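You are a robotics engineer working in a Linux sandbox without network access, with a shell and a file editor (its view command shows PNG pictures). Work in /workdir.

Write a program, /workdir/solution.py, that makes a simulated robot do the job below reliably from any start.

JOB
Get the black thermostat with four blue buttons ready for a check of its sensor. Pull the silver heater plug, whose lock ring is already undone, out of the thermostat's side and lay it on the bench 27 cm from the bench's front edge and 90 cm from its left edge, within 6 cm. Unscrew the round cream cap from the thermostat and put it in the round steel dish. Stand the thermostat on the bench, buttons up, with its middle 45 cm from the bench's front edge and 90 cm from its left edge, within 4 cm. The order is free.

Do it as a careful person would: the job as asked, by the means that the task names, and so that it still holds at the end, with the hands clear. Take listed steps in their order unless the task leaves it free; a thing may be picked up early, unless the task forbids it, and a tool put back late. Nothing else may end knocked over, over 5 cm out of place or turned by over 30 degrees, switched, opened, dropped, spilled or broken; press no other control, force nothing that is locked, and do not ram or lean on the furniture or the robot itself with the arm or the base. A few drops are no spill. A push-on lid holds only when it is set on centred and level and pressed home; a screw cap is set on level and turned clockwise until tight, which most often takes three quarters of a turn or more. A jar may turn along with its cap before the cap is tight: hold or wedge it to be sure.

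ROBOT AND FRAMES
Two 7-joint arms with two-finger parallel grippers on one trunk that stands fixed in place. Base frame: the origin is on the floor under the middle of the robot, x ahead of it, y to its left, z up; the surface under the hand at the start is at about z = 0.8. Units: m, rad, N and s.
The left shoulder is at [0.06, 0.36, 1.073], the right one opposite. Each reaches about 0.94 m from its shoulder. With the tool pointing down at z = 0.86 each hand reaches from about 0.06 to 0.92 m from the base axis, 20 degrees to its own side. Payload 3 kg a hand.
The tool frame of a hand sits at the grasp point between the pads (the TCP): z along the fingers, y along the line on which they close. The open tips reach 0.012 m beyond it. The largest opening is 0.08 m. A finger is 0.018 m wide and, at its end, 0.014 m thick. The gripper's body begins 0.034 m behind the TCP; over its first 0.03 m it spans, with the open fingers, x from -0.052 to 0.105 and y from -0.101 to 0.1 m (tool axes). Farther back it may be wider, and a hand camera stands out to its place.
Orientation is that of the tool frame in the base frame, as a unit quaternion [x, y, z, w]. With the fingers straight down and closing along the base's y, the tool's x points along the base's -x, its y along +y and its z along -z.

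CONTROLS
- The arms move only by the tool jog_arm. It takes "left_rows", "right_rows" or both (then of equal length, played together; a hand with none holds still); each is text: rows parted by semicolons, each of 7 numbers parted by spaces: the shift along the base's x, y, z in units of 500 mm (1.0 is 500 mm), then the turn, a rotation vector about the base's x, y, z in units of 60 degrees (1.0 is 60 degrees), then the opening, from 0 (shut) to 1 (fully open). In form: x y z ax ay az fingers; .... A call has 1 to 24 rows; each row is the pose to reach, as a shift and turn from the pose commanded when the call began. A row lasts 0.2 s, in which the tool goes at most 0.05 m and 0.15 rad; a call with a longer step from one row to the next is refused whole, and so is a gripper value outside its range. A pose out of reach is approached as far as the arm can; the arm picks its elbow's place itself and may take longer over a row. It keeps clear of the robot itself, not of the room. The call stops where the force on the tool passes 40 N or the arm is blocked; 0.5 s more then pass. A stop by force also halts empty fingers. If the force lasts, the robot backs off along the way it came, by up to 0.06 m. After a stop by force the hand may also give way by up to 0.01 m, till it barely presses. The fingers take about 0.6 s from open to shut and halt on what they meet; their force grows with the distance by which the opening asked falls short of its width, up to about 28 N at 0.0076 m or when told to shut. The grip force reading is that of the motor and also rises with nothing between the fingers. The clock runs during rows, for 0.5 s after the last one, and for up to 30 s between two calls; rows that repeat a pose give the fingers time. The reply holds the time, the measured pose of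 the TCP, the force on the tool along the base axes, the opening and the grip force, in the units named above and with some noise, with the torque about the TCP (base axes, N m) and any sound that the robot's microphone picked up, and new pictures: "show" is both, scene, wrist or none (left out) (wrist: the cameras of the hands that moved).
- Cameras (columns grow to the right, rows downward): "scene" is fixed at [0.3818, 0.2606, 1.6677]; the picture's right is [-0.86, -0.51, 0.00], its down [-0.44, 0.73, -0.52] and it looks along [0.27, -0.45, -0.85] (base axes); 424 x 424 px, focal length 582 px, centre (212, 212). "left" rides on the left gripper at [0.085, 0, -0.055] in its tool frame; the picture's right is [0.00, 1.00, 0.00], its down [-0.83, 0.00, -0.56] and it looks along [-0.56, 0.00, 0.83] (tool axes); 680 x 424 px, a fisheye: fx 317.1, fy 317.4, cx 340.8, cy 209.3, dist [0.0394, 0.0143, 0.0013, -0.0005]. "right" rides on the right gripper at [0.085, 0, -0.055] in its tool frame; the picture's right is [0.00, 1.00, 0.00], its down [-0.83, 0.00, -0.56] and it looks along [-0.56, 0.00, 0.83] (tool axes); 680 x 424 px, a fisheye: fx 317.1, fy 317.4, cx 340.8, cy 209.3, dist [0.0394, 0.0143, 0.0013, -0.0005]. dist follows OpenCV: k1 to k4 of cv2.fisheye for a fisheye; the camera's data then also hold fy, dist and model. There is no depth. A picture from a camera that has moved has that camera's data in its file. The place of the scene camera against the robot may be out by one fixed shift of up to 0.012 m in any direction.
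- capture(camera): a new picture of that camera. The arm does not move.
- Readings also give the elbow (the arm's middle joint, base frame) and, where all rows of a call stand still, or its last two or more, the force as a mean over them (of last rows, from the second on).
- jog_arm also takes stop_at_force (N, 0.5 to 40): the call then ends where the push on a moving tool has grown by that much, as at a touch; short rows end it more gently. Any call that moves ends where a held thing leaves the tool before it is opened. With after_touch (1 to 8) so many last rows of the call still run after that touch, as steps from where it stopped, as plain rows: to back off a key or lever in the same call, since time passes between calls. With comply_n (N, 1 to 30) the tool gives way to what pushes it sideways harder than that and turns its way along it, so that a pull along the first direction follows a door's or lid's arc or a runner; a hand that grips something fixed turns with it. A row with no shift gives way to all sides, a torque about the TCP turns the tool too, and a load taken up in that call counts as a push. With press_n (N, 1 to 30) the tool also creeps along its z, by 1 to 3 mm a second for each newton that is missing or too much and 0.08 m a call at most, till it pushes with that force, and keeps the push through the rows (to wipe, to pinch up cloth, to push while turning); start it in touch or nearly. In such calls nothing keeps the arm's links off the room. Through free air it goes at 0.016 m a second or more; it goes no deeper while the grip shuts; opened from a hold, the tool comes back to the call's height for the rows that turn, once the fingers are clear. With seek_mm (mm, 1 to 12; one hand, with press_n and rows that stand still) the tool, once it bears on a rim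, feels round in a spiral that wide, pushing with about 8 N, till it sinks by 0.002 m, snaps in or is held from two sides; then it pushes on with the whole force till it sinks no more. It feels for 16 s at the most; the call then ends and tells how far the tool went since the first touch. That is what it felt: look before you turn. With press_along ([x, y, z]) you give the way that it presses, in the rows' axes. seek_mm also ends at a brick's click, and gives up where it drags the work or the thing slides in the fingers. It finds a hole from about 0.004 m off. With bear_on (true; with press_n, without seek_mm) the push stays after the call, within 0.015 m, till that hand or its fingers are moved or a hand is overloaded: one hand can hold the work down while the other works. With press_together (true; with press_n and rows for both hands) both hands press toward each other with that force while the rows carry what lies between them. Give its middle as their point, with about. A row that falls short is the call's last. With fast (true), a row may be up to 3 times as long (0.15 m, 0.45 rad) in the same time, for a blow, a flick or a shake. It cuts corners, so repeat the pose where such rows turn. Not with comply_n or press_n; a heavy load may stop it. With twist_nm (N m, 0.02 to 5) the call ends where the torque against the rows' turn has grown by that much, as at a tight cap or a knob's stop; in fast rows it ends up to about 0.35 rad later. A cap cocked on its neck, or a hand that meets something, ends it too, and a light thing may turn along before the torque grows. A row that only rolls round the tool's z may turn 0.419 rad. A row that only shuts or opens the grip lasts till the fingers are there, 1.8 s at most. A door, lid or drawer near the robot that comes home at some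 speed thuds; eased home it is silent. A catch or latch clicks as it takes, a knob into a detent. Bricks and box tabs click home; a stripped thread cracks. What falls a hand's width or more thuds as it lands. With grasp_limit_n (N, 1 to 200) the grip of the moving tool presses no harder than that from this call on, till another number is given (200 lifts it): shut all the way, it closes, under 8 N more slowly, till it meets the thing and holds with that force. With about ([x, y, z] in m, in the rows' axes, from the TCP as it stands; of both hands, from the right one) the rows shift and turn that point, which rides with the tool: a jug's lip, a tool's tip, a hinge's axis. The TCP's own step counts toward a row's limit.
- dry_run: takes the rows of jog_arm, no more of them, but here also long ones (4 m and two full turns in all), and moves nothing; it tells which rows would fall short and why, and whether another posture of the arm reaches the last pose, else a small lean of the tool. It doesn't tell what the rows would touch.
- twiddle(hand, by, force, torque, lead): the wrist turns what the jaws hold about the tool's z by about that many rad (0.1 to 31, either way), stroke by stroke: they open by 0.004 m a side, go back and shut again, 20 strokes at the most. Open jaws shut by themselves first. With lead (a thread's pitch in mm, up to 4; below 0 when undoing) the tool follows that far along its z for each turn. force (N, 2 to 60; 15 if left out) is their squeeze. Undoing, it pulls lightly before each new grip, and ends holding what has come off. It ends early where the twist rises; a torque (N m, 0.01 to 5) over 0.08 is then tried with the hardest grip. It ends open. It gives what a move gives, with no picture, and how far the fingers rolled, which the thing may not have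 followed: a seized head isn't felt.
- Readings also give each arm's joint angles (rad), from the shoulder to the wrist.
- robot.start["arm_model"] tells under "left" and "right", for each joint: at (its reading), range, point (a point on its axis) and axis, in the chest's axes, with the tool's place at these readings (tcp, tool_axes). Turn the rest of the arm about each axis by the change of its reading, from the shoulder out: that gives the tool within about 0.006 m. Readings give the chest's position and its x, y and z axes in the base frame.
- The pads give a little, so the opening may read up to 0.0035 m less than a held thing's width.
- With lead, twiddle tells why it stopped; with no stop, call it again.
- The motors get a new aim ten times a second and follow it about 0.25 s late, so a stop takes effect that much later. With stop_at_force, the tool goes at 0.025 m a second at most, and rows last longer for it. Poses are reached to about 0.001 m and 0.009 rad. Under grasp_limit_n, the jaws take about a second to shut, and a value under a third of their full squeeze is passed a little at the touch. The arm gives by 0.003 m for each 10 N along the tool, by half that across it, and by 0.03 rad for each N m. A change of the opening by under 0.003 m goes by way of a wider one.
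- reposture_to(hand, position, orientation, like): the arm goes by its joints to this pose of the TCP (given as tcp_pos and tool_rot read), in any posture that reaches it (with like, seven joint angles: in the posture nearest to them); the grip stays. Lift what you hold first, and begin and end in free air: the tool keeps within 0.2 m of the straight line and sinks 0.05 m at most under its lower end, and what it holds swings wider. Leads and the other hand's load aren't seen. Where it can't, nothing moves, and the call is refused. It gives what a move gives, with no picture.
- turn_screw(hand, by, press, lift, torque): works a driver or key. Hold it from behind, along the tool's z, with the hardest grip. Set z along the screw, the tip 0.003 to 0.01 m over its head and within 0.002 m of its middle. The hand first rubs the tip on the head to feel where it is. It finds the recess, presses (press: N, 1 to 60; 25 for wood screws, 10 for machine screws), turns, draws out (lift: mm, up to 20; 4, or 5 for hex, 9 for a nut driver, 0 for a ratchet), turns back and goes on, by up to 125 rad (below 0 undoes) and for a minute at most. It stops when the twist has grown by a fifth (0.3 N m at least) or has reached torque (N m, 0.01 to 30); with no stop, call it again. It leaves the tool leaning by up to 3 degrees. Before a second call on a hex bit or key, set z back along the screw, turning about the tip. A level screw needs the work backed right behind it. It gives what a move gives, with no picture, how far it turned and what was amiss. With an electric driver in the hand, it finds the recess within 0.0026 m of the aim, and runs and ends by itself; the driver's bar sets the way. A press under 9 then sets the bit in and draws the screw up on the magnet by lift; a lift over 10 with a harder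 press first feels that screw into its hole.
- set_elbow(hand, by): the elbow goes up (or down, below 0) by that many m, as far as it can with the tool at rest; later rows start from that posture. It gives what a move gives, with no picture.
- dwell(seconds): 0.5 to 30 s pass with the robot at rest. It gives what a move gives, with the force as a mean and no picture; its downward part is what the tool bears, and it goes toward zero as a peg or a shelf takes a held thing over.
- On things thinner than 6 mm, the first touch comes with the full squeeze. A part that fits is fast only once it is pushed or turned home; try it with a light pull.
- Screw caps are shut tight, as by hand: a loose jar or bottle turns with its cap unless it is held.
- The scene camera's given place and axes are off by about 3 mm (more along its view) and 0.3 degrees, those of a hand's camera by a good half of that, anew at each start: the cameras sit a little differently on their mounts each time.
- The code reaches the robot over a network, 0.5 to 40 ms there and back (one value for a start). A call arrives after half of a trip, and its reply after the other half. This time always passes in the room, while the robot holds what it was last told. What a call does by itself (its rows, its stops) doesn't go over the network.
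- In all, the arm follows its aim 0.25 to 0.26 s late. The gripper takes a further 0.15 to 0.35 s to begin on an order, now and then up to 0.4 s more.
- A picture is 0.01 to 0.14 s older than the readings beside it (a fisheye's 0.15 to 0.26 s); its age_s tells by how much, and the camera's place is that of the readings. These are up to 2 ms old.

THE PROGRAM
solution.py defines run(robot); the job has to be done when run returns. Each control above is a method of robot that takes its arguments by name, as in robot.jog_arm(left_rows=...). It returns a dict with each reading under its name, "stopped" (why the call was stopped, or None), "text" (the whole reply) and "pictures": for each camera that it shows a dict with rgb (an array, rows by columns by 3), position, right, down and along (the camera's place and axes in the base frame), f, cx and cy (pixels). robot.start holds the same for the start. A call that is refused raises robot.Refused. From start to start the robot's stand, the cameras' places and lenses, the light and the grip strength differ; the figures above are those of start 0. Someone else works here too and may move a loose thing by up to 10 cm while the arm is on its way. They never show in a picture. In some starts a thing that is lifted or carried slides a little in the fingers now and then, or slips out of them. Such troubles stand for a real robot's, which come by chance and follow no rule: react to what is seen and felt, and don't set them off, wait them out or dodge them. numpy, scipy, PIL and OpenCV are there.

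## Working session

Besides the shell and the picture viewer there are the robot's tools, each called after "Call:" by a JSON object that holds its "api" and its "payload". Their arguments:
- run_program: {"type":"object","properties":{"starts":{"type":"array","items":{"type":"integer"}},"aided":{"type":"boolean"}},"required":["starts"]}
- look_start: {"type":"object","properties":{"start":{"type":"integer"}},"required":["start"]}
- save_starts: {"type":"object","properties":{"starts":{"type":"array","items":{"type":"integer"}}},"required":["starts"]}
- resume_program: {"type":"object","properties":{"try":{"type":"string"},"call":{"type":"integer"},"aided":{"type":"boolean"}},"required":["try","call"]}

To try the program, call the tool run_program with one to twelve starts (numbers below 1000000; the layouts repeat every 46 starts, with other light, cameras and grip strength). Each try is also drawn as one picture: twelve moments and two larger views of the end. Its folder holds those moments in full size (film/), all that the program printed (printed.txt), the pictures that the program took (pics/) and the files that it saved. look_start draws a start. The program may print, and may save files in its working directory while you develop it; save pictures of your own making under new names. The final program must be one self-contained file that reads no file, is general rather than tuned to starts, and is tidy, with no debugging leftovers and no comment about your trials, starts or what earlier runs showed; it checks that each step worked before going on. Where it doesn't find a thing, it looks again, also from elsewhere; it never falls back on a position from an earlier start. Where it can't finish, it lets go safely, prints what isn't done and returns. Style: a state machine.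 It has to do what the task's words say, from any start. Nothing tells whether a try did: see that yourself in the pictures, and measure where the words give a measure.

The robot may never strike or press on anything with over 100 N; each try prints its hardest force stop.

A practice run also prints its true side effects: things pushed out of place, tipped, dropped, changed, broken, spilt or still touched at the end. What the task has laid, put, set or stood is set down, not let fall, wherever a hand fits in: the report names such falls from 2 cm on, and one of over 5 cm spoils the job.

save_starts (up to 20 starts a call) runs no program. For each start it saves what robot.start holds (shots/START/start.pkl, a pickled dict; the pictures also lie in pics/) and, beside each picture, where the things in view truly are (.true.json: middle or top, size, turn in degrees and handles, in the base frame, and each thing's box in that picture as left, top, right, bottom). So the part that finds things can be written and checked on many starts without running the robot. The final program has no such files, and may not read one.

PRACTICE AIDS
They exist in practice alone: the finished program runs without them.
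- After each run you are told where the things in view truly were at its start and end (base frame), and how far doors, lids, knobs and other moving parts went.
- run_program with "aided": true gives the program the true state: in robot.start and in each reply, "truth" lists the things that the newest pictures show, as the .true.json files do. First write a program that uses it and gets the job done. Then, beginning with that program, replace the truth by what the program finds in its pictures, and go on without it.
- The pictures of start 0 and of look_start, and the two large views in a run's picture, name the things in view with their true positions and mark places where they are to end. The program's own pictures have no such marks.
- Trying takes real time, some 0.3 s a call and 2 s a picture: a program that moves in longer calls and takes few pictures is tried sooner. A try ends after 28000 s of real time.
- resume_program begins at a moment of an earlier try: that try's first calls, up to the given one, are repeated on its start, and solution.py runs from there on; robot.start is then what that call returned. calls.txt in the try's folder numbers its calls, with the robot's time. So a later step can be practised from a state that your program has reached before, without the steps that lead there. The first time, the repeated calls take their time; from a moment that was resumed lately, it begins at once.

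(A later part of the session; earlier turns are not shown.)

View /workdir/v/a.png

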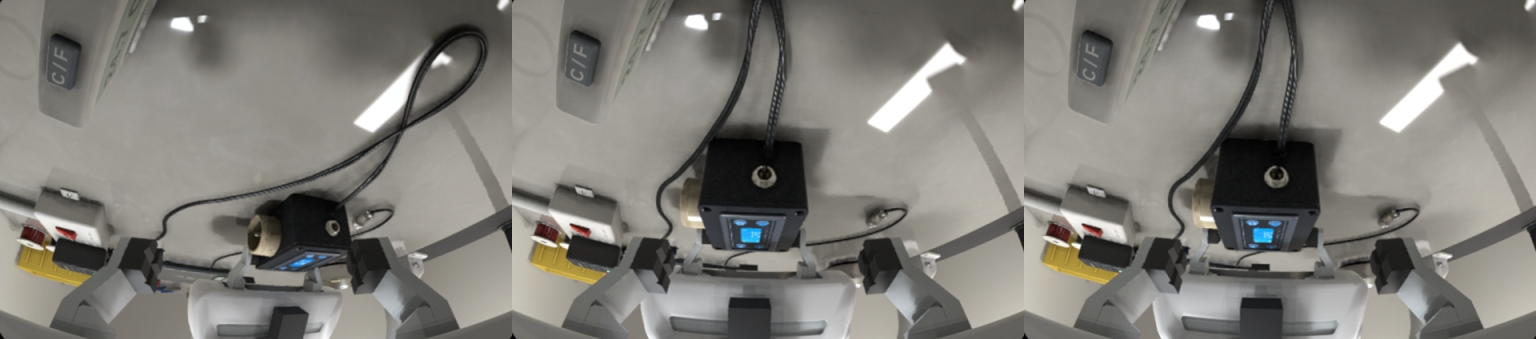

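Call:
{"api": "resume_program", "payload": {"try": "057_start111", "call": 63, "aided": true}}

```text
start 111: the program ran to its end; ended at 107 s after 3 calls; force stops 0; side effects: thermostat tipped; thermostat is still touched; sensor cap is still touched; picture: runs/064_start111/film.png
truly, at the start (base frame, m): heater plug middle [0.714, -0.013, 0.832], turned 104.0 degrees; sensor housing middle [0.762, 0.051, 0.829], slid to 0.0 (shut 0.0, open 0.0); thermostat middle [0.72, 0.05, 0.828], turned -90.0 degrees; nut middle [0.498, 0.268, 0.818], turned -70.0 degrees; nut middle [0.508, 0.236, 0.818], turned -40.0 degrees; steel parts dish middle [0.49, 0.25, 0.821], turned -90.0 degrees; fan lock ring middle [0.665, -0.225, 0.808], turned to 360.0 degrees (shut 0.0, open 360.0); fan plug middle [0.666, -0.236, 0.807], turned 11.0 degrees; nut middle [0.472, 0.242, 0.818], turned -90.0 degrees; warming plate middle [0.765, 0.41, 0.808], turned -90.0 degrees; heater lead middle [0.695, 0.122, 0.805]; capacitor middle [0.85, 0.265, 0.807], turned -60.0 degrees; terminal block middle [0.87, 0.295, 0.805], turned -78.0 degrees; heater lock ring middle [0.714, -0.002, 0.832], turned to 360.0 degrees (shut 0.0, open 360.0); sensor cap middle [0.775, 0.051, 0.829], turned -90.0 degrees; cross screwdriver middle [0.67, 0.65, 0.815], turned -78.0 degrees
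truly, at the end (base frame, m): heater plug middle [0.574, 0.004, 0.857], turned -67.0 degrees; sensor housing middle [0.649, -0.002, 0.882], slid to 0.0 (shut 0.0, open 0.0); thermostat middle [0.633, 0.024, 0.855], turned -154.0 degrees; work bench top [0.75, 0.05, 0.8], turned -90.0 degrees; sensor cap middle [0.654, -0.013, 0.893], turned 13.0 degrees; supply lead middle [0.708, 0.016, 0.815]; heater lock ring middle [0.584, 0.009, 0.856], turned to 360.0 degrees (shut 0.0, open 360.0); heater lead middle [0.647, 0.141, 0.808]; fan lock ring middle [0.665, -0.225, 0.808], turned to 360.0 degrees (shut 0.0, open 360.0); fan plug middle [0.666, -0.236, 0.807], turned 11.0 degrees; nut middle [0.508, 0.236, 0.818], turned -40.0 degrees; steel parts dish middle [0.49, 0.25, 0.821], turned -90.0 degrees; nut middle [0.472, 0.242, 0.818], turned -90.0 degrees; nut middle [0.498, 0.268, 0.818], turned -70.0 degrees; unit button middle [0.915, -0.12, 0.858], slid to -0.0 (shut 0.0, open 0.002); capacitor middle [0.85, 0.265, 0.807], turned -60.0 degrees
truly, parts that move: sensor housing slides from 0 (shut) to 0 (open) mm: 0 at the start, 0 to 0 on the way, 0 at the end; fan lock ring turns from 0 (shut) to 360 (open) degrees: 360 at the start, 360 to 360 on the way, 360 at the end; heater lock ring turns from 0 (shut) to 360 (open) degrees: 360 at the start, 360 to 360 on the way, 360 at the end; unit button slides from 0 (shut) to 2 (open) mm: -0 at the start, -0 to -0 on the way, -0 at the end; socket switch turns from -12 (shut) to 12 (open) degrees: 12 at the start, 12 to 12 on the way, 12 at the end
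start case [0.635, 0.043, 0.844] -158.0 38 cap [0.652, 0.001, 0.879] R [0.652  0.0025 0.879 ] Fz -1.5 [0.44 0.19 2.4 ] 0.0461 L [-0.5   0.94  9.28] 0.0691 None
True
rocked case [0.634, 0.042, 0.844] -158.0 38 cap [0.651, 0.001, 0.88] R [ 0.653  -0.0027  0.8831] Fz 0.8 [ 0.67  0.83 -0.62] 0.0449 L [-0.15 -0.51  8.99] 0.0691 None
False
away case [0.634, 0.024, 0.854] -154.0 41 cap [0.654, -0.013, 0.892] R [ 0.6564 -0.0166  0.8961] Fz 36.0 [ -8.1  29.2 -20.1] 0.0449 L [-0.15 -0.51  8.99] 0.0696 None
['time: 107.3', "right joints allow a turn about the tool's z of: [3.665, -2.793]"]
end case [0.633, 0.024, 0.854] -154.0 41 cap [0.654, -0.013, 0.893] R [ 0.6564 -0.0166  0.8961] Fz 36.0 [ -8.1  29.2 -20.1] 0.0449 L [-0.15 -0.51  8.99] 0.0696 None
```

```bash
cd /workdir && ./mk.sh && cmp solution.py keep_run057.py && echo same && wc -l src/*.py && cat mk.sh mkx.sh && ls dev
```

```text
same
  192 src/a_head.py
   64 src/b_case.py
   71 src/c_bench.py
   87 src/d_small.py
  171 src/e_hands.py
  505 src/f_job.py
 1090 total
#!/bin/bash
cd /workdir; cat src/[a-z]_*.py > solution.py
[ "$1" = dev ] && cat dev/harness.py >> solution.py
python -m py_compile solution.py
#!/bin/bash
cd /workdir; cat src/[a-z]_*.py > solution.py; cat "$1" >> solution.py; cat dev/harness.py >> solution.py
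python -m py_compile solution.py
cam.py
e1.py
e10.py
e11.py
e2.py
e3.py
e4.py
e5.py
e6.py
e7.py
e8.py
e9.py
harness.py
ik.py
lib0.py
plugdata.py
r1.py
t2.py
t_bench.py
t_case.py
t_case2.py
t_case3.py
t_dish.py
t_plug.py
t_small.py
v_case.py
x1.py
x2.py
x3.py
x4.py
x5.py
x6.py
x7.py
x8.py
x9.py
```

```bash
cd /workdir && cat src/a_head.py src/b_case.py src/c_bench.py src/d_small.py
```

```text
"""Ready the thermostat for a check of its sensor.

The left hand holds the case. The right hand unscrews the cap and puts it in the dish, then
pulls the heater plug and lays it down. Last, the left hand stands the case at its place.

The case's own frame has its origin in the middle of its underside, x along the cap's axis,
y away from the plug's end and z up.
"""
from itertools import chain, pairwise
from typing import NamedTuple

import cv2
import numpy as np
from scipy.optimize import minimize
from scipy.spatial.transform import Rotation

# The job: distances from the bench's front and left edges.
PLUG_PLACE = (0.27, 0.90)
CASE_PLACE = (0.45, 0.90)

# Sizes of the things. Places on the case are in its own frame; heights are over the bench.
BENCH_Z = 0.8
CASE_HALF = np.array([0.0345, 0.047])
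PANEL = np.array([0.0007, -0.0011, 0.056])
DISPLAY_HALF = np.array([0.0075, 0.0155])
BUTTONS = np.array([[x, y, 0] for x in (-0.0075, 0.0075) for y in (-0.0255, 0.0255)])
BUTTON_RADIUS = 0.00375
CAP_MIDDLE = np.array([0.055, 0.001, 0.029])
CAP_HALF_HEIGHT = 0.0075
CAP_CIRCLES = ((-0.0075, 0.0235), (-0.0005, 0.0235), (0.0075, 0.011))
NECK_RADIUS = 0.0195
NECK_CIRCLES = ((-0.0205, NECK_RADIUS), (-0.002, NECK_RADIUS))
PLUG_HALF = np.array([0.0145, 0.0065])
DISH_RIM = (0.042, 0.074)
DISH_FLOOR = (0.014, 0.062)

X, Y, Z = np.eye(3)


# ---------------------------------------------------------------- geometry

class Pose(NamedTuple):
    p: np.ndarray
    R: np.ndarray

    def __matmul__(self, other):
        return Pose(self.point(other.p), self.R @ other.R)

    def point(self, local):
        return self.p + np.asarray(local) @ self.R.T

    def inverse(self):
        return Pose(-self.R.T @ self.p, self.R.T)

    def shifted(self, by):
        return Pose(self.p + by, self.R)

    def backed(self, by):
        """The same tool pose, drawn back along the fingers."""
        return self.shifted(-by * self.R[:, 2])

    @property
    def yaw(self):
        return np.degrees(np.arctan2(self.R[1, 0], self.R[0, 0]))


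def unit(v):
    return np.asarray(v, float) / np.linalg.norm(v)


def turn(axis, degrees):
    return Rotation.from_rotvec(unit(axis) * np.radians(degrees)).as_matrix()


def axes(z, x):
    """The rotation with this z axis and an x axis as near to x as may be."""
    z = unit(z)
    x = unit(x - z * np.dot(x, z))
    return np.column_stack([x, np.cross(z, x), z])


def on_bench(xy, yaw=0.0, height=0.0):
    return Pose(np.array([xy[0], xy[1], BENCH_Z + height]), turn(Z, yaw))


def gap(a, b):
    """Distance along the bench."""
    return np.linalg.norm(np.asarray(a)[..., :2] - np.asarray(b)[..., :2], axis=-1)


def off_case(case, points):
    """Distance along the bench from the standing case, its neck included."""
    local = case.inverse().point(points)[..., :2]
    body = np.linalg.norm(np.maximum(np.abs(local) - CASE_HALF, 0), axis=-1)
    neck = np.linalg.norm(np.maximum(np.abs(local - [0.045, 0]) - [0.011, 0.02], 0), axis=-1)
    return np.minimum(body, neck)


def pivot(a, b, axis, degrees):
    """The point about which a turn by this angle takes a to b."""
    return (a + b) / 2 + np.cross(axis, b - a) / (2 * np.tan(np.radians(degrees) / 2))


def wrapped(degrees, period=360.0):
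    return (degrees + period / 2) % period - period / 2


DOWN = axes(-Z, -X)


# ---------------------------------------------------------------- pictures

class Picture:
    """A camera's picture, white-balanced on the grey room, with its projection."""

    def __init__(self, data):
        self.data = data
        self.position = np.asarray(data["position"], float)
        self.R = np.column_stack([data["right"], data["down"], data["along"]])
        rgb = np.asarray(data["rgb"], np.float32)
        level = rgb.mean(axis=2)
        grey = rgb[(level > 0.6 * np.median(level)) & (rgb.max(axis=2) < 245)] + 1
        cast = np.median(grey / grey.mean(axis=1, keepdims=True), axis=0) if len(grey) else 1
        red, green, blue = np.moveaxis(rgb / cast, 2, 0).astype(np.float32)
        self.light = (red + green + blue) / 3
        self.blue = (blue - red) / (blue + red + 30)
        self.cream = (0.5 * (red + green) - blue) / (0.5 * (red + green) + blue + 30)

    def pixels(self, points):
        """Column and row of base-frame points; far off the picture for those out of view."""
        x, y, z = np.moveaxis((np.asarray(points) - self.position) @ self.R, -1, 0)
        if self.data.get("model") == "fisheye":
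            radius = np.maximum(np.hypot(x, y), 1e-9)
            angle = np.arctan2(radius, z)
            scale = angle * np.polyval([*self.data["dist"][::-1], 1], angle ** 2) / radius
            shown = angle < 1.12
        else:
            scale = 1 / np.maximum(z, 1e-9)
            shown = z > 0
        column = self.data["cx"] + self.data["f"] * x * scale
        row = self.data["cy"] + self.data.get("fy", self.data["f"]) * y * scale
        return np.where(shown, column, -1e3), np.where(shown, row, -1e3)

    def sample(self, layer, points):
        """The layer's values at these points; nan where the picture doesn't show them."""
        return values_at(layer, *self.pixels(points))


def values_at(layer, columns, rows):
    maps = (np.atleast_2d(np.clip(a, -1e3, 1e4)).astype(np.float32) for a in (columns, rows))
    values = cv2.remap(layer, *maps, cv2.INTER_LINEAR, borderValue=float("nan"))
    return values.reshape(np.shape(columns))


def grid(half_x, half_y, pitch):
    """Points of a level patch round the origin; rows run along x, columns along y."""
    xs, ys = (pitch * np.arange(-n, n + 1) for n in (round(half_x / pitch), round(half_y / pitch)))
    x, y = np.meshgrid(xs, ys, indexing="ij")
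    return np.stack([x, y, np.zeros_like(x)], axis=-1)


def peak(scores, allowed=True):
    """Index of the highest of the allowed scores."""
    return np.unravel_index(np.where(allowed, scores, -np.inf).argmax(), scores.shape)


def filtered(image, kernel):
    return cv2.filter2D(image.astype(np.float32), -1, kernel.astype(np.float32),
                        borderType=cv2.BORDER_CONSTANT)


def blurred(image, sigma):
    return cv2.GaussianBlur(image.astype(np.float32), (0, 0), sigma)


def morphed(image, operation, width):
    disc = cv2.getStructuringElement(cv2.MORPH_ELLIPSE, (width, width))
    return cv2.morphologyEx(image.astype(np.float32), operation, disc)


def correlation(a, b):
    a, b = a - a.mean(), b - b.mean()
    return float((a * b).sum() / (np.sqrt((a * a).sum() * (b * b).sum()) + 1e-9))


def best_near(score, start, steps):
    """Climb a score from start; steps are the first strides of its arguments."""
    start, steps = np.asarray(start, float), np.asarray(steps, float)
    simplex = np.vstack([np.zeros(len(start)), np.eye(len(start))])
    result = minimize(lambda v: -score(start + v * steps), simplex[0], method="Nelder-Mead",
                      options=dict(initial_simplex=simplex, xatol=0.02, fatol=1e-4))
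    return start + result.x * steps, -result.fun


# ---------------------------------------------------------------- finding the thermostat

def panel_pattern(points):
    """1 on the blue display and the four blue buttons, 0 on the dark panel round them."""
    display = (np.abs(points[..., :2]) < DISPLAY_HALF).all(axis=-1)
    buttons = gap(np.abs(points), np.abs(BUTTONS[0])) < BUTTON_RADIUS
    return (display | buttons).astype(np.float32)


def find_case(picture, around, reach, facing=None):
    """Pose of the thermostat, standing buttons up within reach of a place, or None.

    The panel looks alike both ways round: the cream neck decides, or, where that is not
    plain to see, the yaw that the case is known to be facing.
    """
    blue = np.clip((picture.blue - 0.1) / 0.3, 0, 1)
    pitch = 0.0015
    area = on_bench(around, 0, PANEL[2]).point(grid(reach + 0.04, reach + 0.04, pitch))
    view = np.nan_to_num(picture.sample(blue, area))
    lit = (blurred(view, 1) > 0.1).astype(int)
    patch = grid(0.039, 0.039, pitch)
    rim = len(patch) // 2
    best = (0.0, None, None)
    for yaw in range(-90, 90, 10):
        pattern = blurred(panel_pattern(patch @ turn(Z, yaw)), 1)
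        match = cv2.matchTemplate(view, pattern, cv2.TM_CCOEFF_NORMED)
        steps = np.rint(BUTTONS @ turn(Z, yaw).T / pitch).astype(int)[:, :2]
        buttons_lit = sum(np.roll(lit, -step, axis=(0, 1)) for step in steps)[rim:-rim, rim:-rim]
        match[buttons_lit < 3] = 0
        i, j = peak(match)
        if match[i, j] > best[0]:
            best = (match[i, j], area[i + rim, j + rim], yaw)
    if best[0] < 0.65:
        return None

    patch = grid(0.018, 0.036, 0.0005)
    pattern = blurred(panel_pattern(patch), 3)

    def fit(v):
        seen = picture.sample(blue, on_bench(v, v[2], PANEL[2]).point(patch))
        return correlation(np.nan_to_num(seen), pattern)

    (x, y, yaw), score = best_near(fit, [*best[1][:2], best[2]], [0.001, 0.001, 3])
    panel = on_bench((x, y), yaw, PANEL[2])
    if score < 0.65 or (picture.sample(blurred(blue, 1), panel.point(BUTTONS)) > 0.1).sum() < 3:
        return None
    both_ways = [panel @ Pose(np.zeros(3), turn(Z, flip)) @ Pose(-PANEL, np.eye(3))
                 for flip in (0, 180)]
    colours = [neck_colour(picture, case) for case in both_ways]
    if abs(colours[0] - colours[1]) > 0.028:
        return both_ways[int(np.argmax(colours))]
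    if facing is None:
        return None
    return min(both_ways, key=lambda case: abs(wrapped(case.yaw - facing)))


def neck_colour(picture, case):
    """How cream the picture is where the upper side of the neck would be."""
    along, angle = np.meshgrid(np.linspace(0.039, 0.054, 12), np.radians(np.linspace(-60, 60, 13)))
    tube = np.stack([along, CAP_MIDDLE[1] + NECK_RADIUS * np.sin(angle),
                     CAP_MIDDLE[2] + NECK_RADIUS * np.cos(angle)], axis=-1)
    return float(np.percentile(np.nan_to_num(picture.sample(picture.cream, case.point(tube))), 80))


# ---------------------------------------------------------------- finding the bench and the dish

def edge_across(pictures, frame, offsets, span):
    """The straight edge in the bench's plane that at least two pictures agree on.

    It runs along the frame's y over span, at one of the offsets along its x. Lines on the floor
    or the walls shift from one picture to the next. Gives the offset and the edge's strength.
    """
    x, y = np.meshgrid(offsets, np.linspace(*span, 60), indexing="ij")
    points = frame.point(np.stack([x, y, np.zeros_like(x)], axis=-1))
    strengths = []
    for picture in pictures:
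        level = np.log(picture.sample(picture.light, points) + 10)
        step = np.nan_to_num(level[4:] - level[:-4])
        strengths.append(np.abs(np.median(step, axis=1)))
    agreed = np.sort(strengths, axis=0)[-2]
    agreed = np.convolve(agreed, [0.25, 0.5, 0.25], "same")
    return offsets[agreed.argmax() + 2], agreed.max()


def find_bench(pictures):
    """The bench's front left corner, with x along its left edge, or None."""
    offsets = np.arange(0.15, 0.65, 0.002)
    fronts = {yaw: edge_across(pictures, on_bench((0, 0), yaw), offsets, (0.1, 0.65))
              for yaw in np.arange(-12, 12.1, 0.5)}
    yaw = max(fronts, key=lambda key: fronts[key][1])
    front, front_strength = fronts[yaw]
    left, left_strength = edge_across(pictures, on_bench((0, 0), yaw + 90),
                                      np.arange(0.6, 1.2, 0.002), (-front - 0.25, -front - 0.02))
    if min(front_strength, left_strength) < 0.04:
        return None
    return on_bench(on_bench((0, 0), yaw).point([front, left, 0]), yaw)


def ring_scores(picture, area, radius):
    """For each point of a level area, how well the picture's edges follow a circle round it."""
    pitch = np.linalg.norm(area[0, 1] - area[0, 0])
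    level = np.log(picture.sample(picture.light, area) + 10)
    rows, columns = np.gradient(blurred(level, 0.7) - blurred(level, 1.5))
    slope = np.nan_to_num(rows + 1j * columns)
    edges = slope ** 2 / (np.abs(slope) ** 2 + 0.01 ** 2)
    patch = grid(radius + 3 * pitch, radius + 3 * pitch, pitch)
    spoke = patch[..., 0] + 1j * patch[..., 1]
    ring = np.exp(-0.5 * ((np.abs(spoke) - radius) / pitch) ** 2)
    kernel = ring * np.exp(2j * np.angle(spoke)) / ring.sum()
    return filtered(edges.real, kernel.real) + filtered(edges.imag, kernel.imag)


def find_dish(picture, around, reach):
    """The middle of the round steel dish, on the bench, or None."""
    area = on_bench(around).point(grid(reach + 0.085, reach + 0.085, 0.0015))
    scores = np.mean([ring_scores(picture, area + height * Z, radius)
                      for height, radius in (DISH_RIM, DISH_FLOOR)], axis=0)
    best = peak(scores, gap(area, around) < reach)
    return area[best] if scores[best] > 0.27 else None


def free_headings(picture, dish, offset):
    """Headings from the dish's middle, first those where a cap at this offset meets least."""
    area = on_bench(dish, 0, DISH_FLOOR[0] + 0.006).point(grid(0.05, 0.05, 0.0007))
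    level = np.log(picture.sample(picture.light, area) + 10)
    detail = np.nan_to_num(np.abs(blurred(level, 1) - blurred(level, 3)))
    clutter = np.clip(detail - 0.03, 0, 0.1) * (gap(area, dish) < 0.04)

    def under_cap(heading):
        spot = dish + turn(Z, heading) @ X * offset
        return (clutter * np.clip(1 - gap(area, spot) / 0.04, 0, 1)).sum()

    return sorted(range(0, 360, 5), key=under_cap)


# ---------------------------------------------------------------- finding the cap and the plug

def outline_score(picture, cream, cap, circles):
    """How much creamier the picture is inside the outline of a cap than just outside it.

    The cap's axis is the x of its pose; circles are pairs of a place on that axis and a radius.
    """
    angles = np.radians(np.arange(0, 360, 7.5))
    rounds = [np.column_stack([0 * angles + along, radius * np.cos(angles), radius * np.sin(angles)])
              for along, radius in circles]
    points = np.column_stack(picture.pixels(cap.point(np.vstack(rounds))))
    outline = points[np.argmax(points @ [np.cos(angles), np.sin(angles)], axis=0)]
    middle = outline.mean(axis=0)
    scales = np.array([0.2, 0.5, 0.75, 0.87, 0.95, 1.05, 1.13, 1.25])[:, None, None]
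    seen = np.nan_to_num(values_at(cream, *np.moveaxis(middle + scales * (outline - middle), 2, 0)))
    return float(seen[:5].mean() - seen[5:].mean())


def cream_layer(picture):
    """1 where the picture is cream, 0 where it is grey or a strong yellow or brown."""
    return np.interp(blurred(picture.cream, 0.8), [0.025, 0.055, 0.2, 0.26], [0, 1, 1, 0]).astype(np.float32)


def find_cap_on_neck(picture, case):
    """The middle of the cap, if it sits on the neck at about the place expected, or None."""
    cream = cream_layer(picture)

    def cap(shift):
        return case @ Pose(CAP_MIDDLE + [0, *shift], np.eye(3))

    def best_fit(circles):
        def fit(shift):
            return outline_score(picture, cream, cap(shift), circles)
        start = max(grid(0.024, 0.024, 0.006).reshape(-1, 3)[:, :2], key=fit)
        return best_near(fit, start, [0.002, 0.002])

    shift, score = best_fit((NECK_CIRCLES[0], *CAP_CIRCLES))
    return cap(shift).p if score > max(0.7, best_fit(NECK_CIRCLES)[1]) else None


def find_loose_cap(picture, around, reach, height=0.0):
    """The middle of the cap, lying flat on a surface at this height, or None."""
    cream = cream_layer(picture)
    area = on_bench(around, 0, height + CAP_HALF_HEIGHT).point(grid(reach + 0.035, reach + 0.035, 0.002))
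    distance = gap(grid(0.034, 0.034, 0.002), (0, 0))
    disc, ring = distance < 0.022, (distance > 0.027) & (distance < 0.035)
    scores = filtered(np.nan_to_num(picture.sample(cream, area)), disc / disc.sum() - ring / ring.sum())
    start = area[peak(scores, gap(area, around) < reach)]

    def fit(xy):
        return outline_score(picture, cream, Pose(np.append(xy, start[2]), axes(X, Z)), CAP_CIRCLES)

    xy, score = best_near(fit, start[:2], [0.002, 0.002])
    return np.append(xy, start[2]) if score > 0.7 else None


def plug_layers(picture, area):
    """For a level area in steps of 1 mm: narrow shiny things, and thin black ones."""
    level = np.log(picture.sample(picture.light, area) + 10)
    level = blurred(np.nan_to_num(level - np.nanmedian(level)), 0.5)
    flat_and_bright = (level > 0.3) & (morphed(level, cv2.MORPH_GRADIENT, 3) < 0.06)
    glare = morphed(morphed(flat_and_bright, cv2.MORPH_OPEN, 3), cv2.MORPH_DILATE, 5)
    level = np.where(glare > 0, np.minimum(level, 0), level)
    shine = np.clip(morphed(level, cv2.MORPH_TOPHAT, 15) / 0.3, 0, 1) * np.clip(level / 0.3 + 2, 0, 1)
    black = np.clip(morphed(level, cv2.MORPH_BLACKHAT, 9) / 0.7, 0, 1)
    return shine, black


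def find_plug(pictures, around, reach, case):
    """Pose of a plug that lies on the bench, x along it, or None: a shiny body on a black lead."""
    area = on_bench(around, 0, PLUG_HALF[1]).point(grid(reach + 0.025, reach + 0.025, 0.001))
    shine, black = np.mean([plug_layers(picture, area) for picture in pictures], axis=0)
    allowed = (gap(area, around) < reach) & (off_case(case, area) > 0.005)
    best = (0.0, None)
    for yaw in range(0, 360, 10):
        local = (grid(0.025, 0.025, 0.001) @ turn(Z, yaw))[..., :2]
        outside = (np.abs(local) - PLUG_HALF).max(axis=-1)
        body, border, lead = (part / part.sum() for part in (
            outside < 0, (outside > 0.001) & (outside < 0.008),
            gap(local, (-PLUG_HALF[0] - 0.004, 0)) < 0.0025))
        scores = filtered(shine, body - border) * (1 + filtered(black, lead - body))
        at = peak(scores, allowed)
        if scores[at] > best[0]:
            best = (scores[at], Pose(area[at], turn(Z, yaw)))
    return best[1] if best[0] > 0.4 else None
```

```bash
cd /workdir && cat src/e_hands.py
```

```text
# ---------------------------------------------------------------- moving the hands

SHOULDERS = {"left": np.array([0.06, 0.36]), "right": np.array([0.06, -0.36])}
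PARKS = {"left": Pose(np.array([0.45, 0.58, 1.12]), turn(Y, 20) @ DOWN),
         "right": Pose(np.array([0.45, -0.35, 1.12]), turn(Y, 20) @ DOWN)}
CAMERA_AT = np.array([0.085, 0, -0.055])
CAMERA_LEAN = 34.2
FULL_OPENING = 0.08
FULL_GRIP = 200


class Trouble(Exception):
    """A step didn't go as planned."""


def between(start, end, stride, sweep):
    """Poses from start (left out) to end, at most stride metres and sweep radians apart."""
    shift = end.p - start.p
    spin = Rotation.from_matrix(end.R @ start.R.T).as_rotvec()
    count = int(np.ceil(max(np.linalg.norm(shift) / stride, np.linalg.norm(spin) / sweep, 1)))
    return [Pose(start.p + shift * k, Rotation.from_rotvec(spin * k).as_matrix() @ start.R)
            for k in np.arange(1, count + 1) / count]


def view_of(target, heading, lean, distance):
    """Tool pose whose camera looks at a point along a heading, leaning from straight down."""
    tool = turn(Z, heading) @ turn(Y, CAMERA_LEAN - lean) @ DOWN
    along = turn(Z, heading) @ turn(Y, -lean) @ -Z
    return Pose(np.asarray(target) - along * distance - tool @ CAMERA_AT, tool)


class Hand:
    """One arm with its gripper. The aim is the pose last commanded, jaws the opening asked."""

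    def __init__(self, robot, side, readings):
        self.robot, self.side, self.readings = robot, side, readings
        self.posture = self.read("joint angles")
        self.aim = self.pose
        self.jaws = 0.0 if self.read("grasp_force") > 5 else self.opening

    def read(self, name):
        return self.readings[f"{self.side}_{name}"]

    @property
    def pose(self):
        return Pose(np.array(self.read("tcp_pos")),
                    Rotation.from_quat(self.read("tool_rot")).as_matrix())

    @property
    def opening(self):
        return self.read("opening")

    @property
    def force(self):
        """The force on the tool, as a mean where the last call gave one."""
        return np.array(self.readings.get(f"{self.side}_mean force", self.read("force")))

    def holds(self, widths):
        return self.jaws == 0 and widths[0] < self.opening < widths[1]

    def bearing(self, place):
        """The heading from the shoulder to a place."""
        x, y = np.asarray(place)[:2] - SHOULDERS[self.side]
        return np.degrees(np.arctan2(y, x))

    def rows(self, poses):
        steps = [[*(pose.p - self.aim.p) / 0.5,
                  *Rotation.from_matrix(pose.R @ self.aim.R.T).as_rotvec() / (np.pi / 3),
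                  min(1.0, self.jaws / FULL_OPENING)] for pose in poses]
        return {f"{self.side}_rows": "; ".join(" ".join(f"{v:.5f}" for v in step) for step in steps)}

    def reaches(self, *goals):
        """Whether the tool can go straight from here through these poses."""
        poses = [pose for a, b in pairwise((self.aim, *goals)) for pose in between(a, b, 0.2, 0.4)]
        return "fall short" not in self.robot.dry_run(**self.rows(poses))["text"]

    def play(self, poses, **options):
        """Run one call of rows. False if it was stopped or fell short."""
        reply = self.robot.jog_arm(**self.rows(poses), **options)
        self.readings.pop(f"{self.side}_mean force", None)
        self.readings.update(reply)
        miss = poses[-1].inverse() @ self.pose
        arrived = (not reply["stopped"] and "out of reach" not in reply["text"]
                   and np.linalg.norm(miss.p) < 0.02 and Rotation.from_matrix(miss.R).magnitude() < 0.1)
        self.aim = poses[-1] if arrived else self.pose
        return arrived

    def try_move(self, goal, jaws=None, stride=0.04, sweep=0.125, settle=0, **options):
        """Go straight to a pose and stand there for settle rows. False if it didn't get there."""
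        self.jaws = self.jaws if jaws is None else jaws
        poses = between(self.aim, goal, stride, sweep) + [goal] * settle
        return all(self.play(poses[k:k + 24], **options) for k in range(0, len(poses), 24))

    def move(self, goal, **options):
        if not self.try_move(goal, **options):
            why = (self.readings["stopped"] or "it fell short").split(";")[0]
            raise Trouble(f"the {self.side} hand didn't get there: {why}")

    def home_in(self, goal, within=0.001, **options):
        """Go to a pose and take out the miss that the joints' friction leaves."""
        for _ in range(4):
            self.move(goal, settle=1, **options)
            if np.linalg.norm(self.force) > 5:
                raise Trouble(f"the {self.side} hand has met something")
            if np.linalg.norm(self.pose.p - goal.p) < within:
                return
            self.aim = Pose(self.pose.p, goal.R)

    def look_from(self, goal, **options):
        self.move(goal, settle=3, **options)
        return Picture(self.robot.capture(camera=self.side)["pictures"][self.side])

    def views(self, place, distances=(0.21, 0.38)):
        """Pictures of a place on the bench, from one side after another, as far as they are wanted."""
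        for distance in distances:
            for swing, lean in ((0, 25), (50, 30), (-50, 30), (0, 48)):
                pose = view_of(on_bench(place).p, self.bearing(place) + swing, lean, distance)
                if self.reaches(pose):
                    yield self.look_from(pose, jaws=FULL_OPENING)

    def rise(self, height):
        """Go straight up to a height over the bench, if lower."""
        if self.aim.p[2] < BENCH_Z + height:
            self.move(on_bench(self.aim.p, 0, height)._replace(R=self.aim.R))

    def lower(self, height, force):
        """Go straight down until something is felt, or to a height over the bench."""
        self.try_move(on_bench(self.aim.p, 0, height)._replace(R=self.aim.R), stop_at_force=force)

    def bear_down(self, force):
        """Press what is held onto the bench, and keep pressing till this hand moves again."""
        self.play([self.aim] * 8, press_n=force, press_along=[0, 0, -1], bear_on=True)
        self.aim = self.pose

    def ease_off(self):
        """Rise till the bench no longer pushes back."""
        for _ in range(6):
            if self.force[2] < 1.5:
                return
            self.move(self.aim.shifted(0.002 * Z), settle=2)
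            self.aim = self.pose

    def rub_down(self, height):
        """Sink to a height over the bench, swinging a little along the jaws' line."""
        start = self.aim
        depth = max(0.0, start.p[2] - BENCH_Z - height)
        self.play([start.shifted(0.004 * np.sin(6 * np.pi * k) * start.R[:, 1] - depth * k * Z)
                   for k in np.arange(1, 25) / 24])

    def shut(self, force=FULL_GRIP):
        self.jaws = 0.0
        self.play([self.aim], grasp_limit_n=force)

    def let_go(self, room=0.014):
        self.jaws = min(FULL_OPENING, self.opening + room)
        self.play([self.aim])

    def park(self):
        """Draw the open hand back, up and out of the way."""
        if self.aim.p[2] < BENCH_Z + 0.15:
            self.try_move(self.aim.backed(0.11))
        goal = PARKS[self.side]
        if self.aim.p[2] < BENCH_Z + 0.19:
            self.try_move(on_bench(self.aim.p, 0, 0.19)._replace(R=self.aim.R))
        if not self.try_move(goal, jaws=FULL_OPENING):
            self.readings.update(self.robot.reposture_to(
                hand=self.side, position=list(goal.p), like=list(self.posture),
                orientation=list(Rotation.from_matrix(goal.R).as_quat())))
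            self.aim = self.pose
```

```bash
cd /workdir && cat -n src/f_job.py | sed -n 1,260p
```

```text
     1	
     2	
     3	# ---------------------------------------------------------------- the job
     4	
     5	MOST_STEPS = 120
     6	CASE_WIDTHS = (0.064, 0.075)
     7	CAP_WIDTHS = (0.0415, 0.051)
     8	PLUG_WIDTHS = (0.009, 0.021)
     9	CAP_JAWS = 0.06
    10	PLUG_JAWS = 0.032
    11	
    12	SURVEY = [Pose(np.array(p), turn(Y, 20) @ DOWN)
    13	          for p in ([0.45, 0.40, 1.12], [0.50, 0.72, 1.10], [0.44, 0.86, 1.15],
    14	                    [0.38, 0.65, 1.20], [0.40, 0.25, 1.20])]
    15	IN_FRONT = (0.62, 0.08)
    16	
    17	# The left hand takes the case by its free end, leaning away from the cap and the buttons.
    18	# It carries it just over the bench, so that it pushes a lead aside rather than lands on it.
    19	CASE_GRIP = Pose(np.array([0, 0.040, 0.044]), turn(X, -28) @ axes(-Z, Y))
    20	HOVER = 0.001
    21	
    22	# For unscrewing, the case is tipped up on its edge where both arms reach it well.
    23	WORK_PLACE = (0.643, 0.018)
    24	WORK_YAW = -68
    25	WORK_TILT = 38
    26	HOLD_DOWN = 12
    27	STROKE = (-5, 60)
    28	FEWEST_STROKES, MOST_STROKES = 9, 40
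    29	
    30	# The cap goes into the dish edge first, so that the floor can strip it from a pad it clings to.
    31	CAP_LEAN = 30
    32	CAP_OFFSET = 0.037
    33	
    34	# The plug is pulled with the case between the two places, where the leads lie slack.
    35	PULL_PLACE = (0.36, 0.85)
    36	PLUG_GRIP = Pose(np.array([-0.006, -0.067, 0.034]), turn(X, 15) @ axes(-Z, -Y))
    37	PLUG_PULL = 0.028
    38	FINAL_YAW = 20
    39	
    40	LOWEST_GRIP = 0.0145
    41	
    42	
    43	def tipped(case, tilt):
    44	    """The case tipped up on the bottom edge that lies opposite the cap."""
    45	    edge = Pose(-CASE_HALF[0] * X, np.eye(3))
    46	    return case @ Pose(edge.p, turn(Y, -tilt)) @ edge.inverse()
    47	
    48	
    49	def leaning(heading, lean):
    50	    """The tool pointing down, its camera toward a heading and its wrist leaning away from it."""
    51	    return turn(Z, heading) @ turn(Y, -lean) @ axes(-Z, X)
    52	
    53	
    54	def first_found(results):
    55	    return next((result for result in results if result is not None), None)
    56	
    57	
    58	class Job:
    59	    """Each state is a method that returns the next one, or None at the end.
    60	
    61	    The cap is "on", "held", "loose" or "done"; the plug is "in", "held", "loose" or "done".
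    62	    """
    63	
    64	    def __init__(self, robot):
    65	        self.robot = robot
    66	        readings = dict(robot.start)
    67	        self.left, self.right = (Hand(robot, side, readings) for side in ("left", "right"))
    68	        self.bench = self.dish = self.case = self.cap = self.plug = None
    69	        self.cap_is, self.plug_is, self.case_stands = "on", "in", False
    70	        self.carrier = self.right
    71	        self.case_width = None
    72	        self.strokes = 0
    73	        self.cap_clings = False
    74	
    75	    def run(self):
    76	        state = self.decide
    77	        for _ in range(MOST_STEPS):
    78	            try:
    79	                state = state()
    80	            except (Trouble, self.robot.Refused) as trouble:
    81	                print(f"{state.__name__}: {trouble}")
    82	                state = self.recover
    83	            if state is None:
    84	                return
    85	        self.give_up()
    86	
    87	    def decide(self):
    88	        if self.bench is None or self.dish is None:
    89	            return self.survey
    90	        if self.cap_is == "held":
    91	            return self.put_cap
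    92	        if self.cap_is == "loose":
    93	            return self.check_cap
    94	        if self.plug_is == "held":
    95	            return self.lay_plug
    96	        if self.cap_is == "on" or self.plug_is == "in" or not self.case_stands:
    97	            return self.grip_case
    98	        if self.plug_is == "loose":
    99	            return self.check_plug
   100	        return self.check_case
   101	
   102	    def recover(self):
   103	        """Take stock; set the case down and park each hand that isn't carrying anything."""
   104	        if self.cap_is == "held" and not self.carrier.holds(CAP_WIDTHS):
   105	            self.cap_is, self.cap = "loose", self.carrier.pose.p
   106	        if self.plug_is == "held" and not self.right.holds(PLUG_WIDTHS):
   107	            self.plug_is, self.plug = "loose", self.right.pose.p
   108	        for hand in (self.right, self.left):
   109	            if not self.carries(hand):
   110	                self.clear(hand)
   111	        return self.decide
   112	
   113	    def give_up(self):
   114	        for hand in (self.right, self.left):
   115	            try:
   116	                if self.carries(hand):
   117	                    hand.lower(LOWEST_GRIP, 4)
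   118	                self.clear(hand)
   119	            except (Trouble, self.robot.Refused) as trouble:
   120	                print(f"give_up: {trouble}")
   121	        parts = {"the cap into the dish": self.cap_is == "done",
   122	                 "the plug to its place": self.plug_is == "done",
   123	                 "the thermostat to its place": self.case_stands}
   124	        print("Not done:", "; ".join(part for part in parts if not parts[part]) or "the last check")
   125	
   126	    def carries(self, hand):
   127	        return (self.cap_is == "held" and hand is self.carrier
   128	                or self.plug_is == "held" and hand is self.right)
   129	
   130	    def clear(self, hand):
   131	        if hand is self.left and hand.holds(CASE_WIDTHS):
   132	            self.set_case_down()
   133	        if hand.jaws == 0:
   134	            hand.let_go()
   135	        hand.park()
   136	
   137	    def place(self, distances):
   138	        """The point at these distances from the bench's front and left edges."""
   139	        return self.bench.point([distances[0], -distances[1], 0])
   140	
   141	    def scene(self):
   142	        return Picture(self.robot.capture(camera="scene")["pictures"]["scene"])
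   143	
   144	    def survey(self):
   145	        self.right.park()
   146	        pictures = []
   147	        for pose in SURVEY:
   148	            pictures.append(self.left.look_from(pose, jaws=FULL_OPENING))
   149	            if self.dish is None:
   150	                self.dish = find_dish(pictures[-1], IN_FRONT, 0.38)
   151	            if self.bench is None and len(pictures) >= 3:
   152	                self.bench = find_bench(pictures)
   153	            if self.bench is not None and self.dish is not None:
   154	                return self.decide
   155	        raise Trouble("the bench's edges or the dish can't be made out")
   156	
   157	    # ------------------------------------------------------------ the thermostat
   158	
   159	    def spot_case(self):
   160	        """Find the case roughly: with the fixed camera, or else with the left hand's."""
   161	        last = self.case
   162	
   163	        def find(picture):
   164	            unmoved = last and find_case(picture, last.p, 0.03, last.yaw)
   165	            return unmoved or find_case(picture, IN_FRONT, 0.4)
   166	
   167	        views = self.left.views(last.p if last else IN_FRONT, (0.32, 0.22, 0.42))
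   168	        case = first_found(map(find, chain([self.scene()], views)))
   169	        if case is None:
   170	            raise Trouble("the thermostat isn't to be seen standing buttons up")
   171	        self.case = case
   172	
   173	    def measure_case(self):
   174	        """Two looks a quarter turn apart, between which the camera's own offset cancels."""
   175	        case = self.case
   176	        pairs = ([view_of(case.point(PANEL), case.yaw + heading, lean, 0.2) for heading in (0, -90)]
   177	                 for lean in (36, 48, 58, 25))
   178	        poses = first_found(pair for pair in pairs if self.left.reaches(*pair))
   179	        if poses is None:
   180	            raise Trouble("the thermostat is out of the left hand's reach")
   181	        a, b = (find_case(self.left.look_from(pose, jaws=FULL_OPENING), case.p, 0.05, case.yaw)
   182	                for pose in poses)
   183	        if a is None or b is None or gap(a.p, b.p) > 0.012 or gap(a.p, case.p) > 0.025:
   184	            raise Trouble("the thermostat isn't where it was first seen")
   185	        self.case = on_bench(pivot(a.p, b.p, Z, -90), b.yaw)
   186	
   187	    def grip_case(self):
   188	        left, self.case_stands = self.left, False
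   189	        self.spot_case()
   190	        self.measure_case()
   191	        grip = self.case @ CASE_GRIP
   192	        picture = left.look_from(grip.shifted(0.075 * Z + 0.01 * self.case.R[:, 1]))
   193	        seen = find_case(picture, self.case.p, 0.03, self.case.yaw)
   194	        if seen is None or gap(seen.p, self.case.p) > 0.011 or abs(wrapped(seen.yaw - self.case.yaw)) > 4:
   195	            raise Trouble("the thermostat isn't where it was measured")
   196	        left.home_in(grip.backed(0.03), within=0.002)
   197	        left.home_in(grip, stop_at_force=6)
   198	        left.shut()
   199	        self.case_width = left.opening
   200	        if not left.holds(CASE_WIDTHS):
   201	            raise Trouble("the thermostat isn't between the fingers")
   202	        if self.cap_is == "on":
   203	            return self.present_cap
   204	        if self.plug_is != "in":
   205	            return self.stand_case
   206	        handy = (gap(self.case.p, self.place(PULL_PLACE)) < 0.03
   207	                 and abs(wrapped(self.case.yaw - self.bench.yaw)) < 15)
   208	        return self.pull_plug if handy else self.bring_case
   209	
   210	    def held_case(self):
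   211	        """Where the case in the left hand would stand on the bench, and how far it is tipped."""
   212	        held = self.left.aim @ CASE_GRIP.inverse()
   213	        tilt = np.degrees(np.arcsin(held.R[2, 0]))
   214	        level = tipped(held, -tilt)
   215	        return on_bench(level.p, level.yaw), tilt
   216	
   217	    def carry_case(self, *stops):
   218	        """Bring the held case through places and tilts, its lowest edge just over the bench."""
   219	        self.left.ease_off()
   220	        stages = [self.held_case()]
   221	        for case, tilt in stops:
   222	            start, start_tilt = stages[-1]
   223	            stages += [(way, start_tilt) for way in between(start, case, 0.015, 0.1)]
   224	            parts = np.linspace(start_tilt, tilt, int(abs(tilt - start_tilt) / 6) + 2)
   225	            stages += [(case, part) for part in parts[1:]]
   226	        poses = [tipped(case.shifted(HOVER * Z), tilt) @ CASE_GRIP for case, tilt in stages]
   227	        arrived = all(self.left.play(poses[k:k + 24]) for k in range(0, len(poses), 24))
   228	        self.case = self.held_case()[0]
   229	        if not arrived or not self.left.holds(CASE_WIDTHS):
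   230	            raise Trouble("the thermostat didn't come along")
   231	
   232	    def level_case(self):
   233	        """Turn a tipped case square, which swings its lead out from under it, and set it level."""
   234	        case, tilt = self.held_case()
   235	        if tilt > 3:
   236	            self.carry_case((case, WORK_TILT / 2), (on_bench(case.p, self.bench.yaw), 0))
   237	
   238	    def check_hold(self):
   239	        if abs(self.left.opening - self.case_width) > 0.0008:
   240	            raise Trouble("the thermostat has turned in the fingers")
   241	
   242	    def set_case_down(self):
   243	        self.level_case()
   244	        self.left.lower(CASE_GRIP.p[2] - 0.002, 5)
   245	        self.left.let_go()
   246	
   247	    def bring_case(self):
   248	        self.level_case()
   249	        self.carry_case((on_bench(self.place(PULL_PLACE), self.bench.yaw), 0))
   250	        self.clear(self.left)
   251	        return self.decide
   252	
   253	    def stand_case(self):
   254	        self.carry_case((on_bench(self.place(CASE_PLACE), self.bench.yaw + FINAL_YAW), 0))
   255	        self.clear(self.left)
   256	        self.case_stands = True
   257	        return self.decide
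   258	
   259	    def check_case(self):
   260	        self.spot_case()
```

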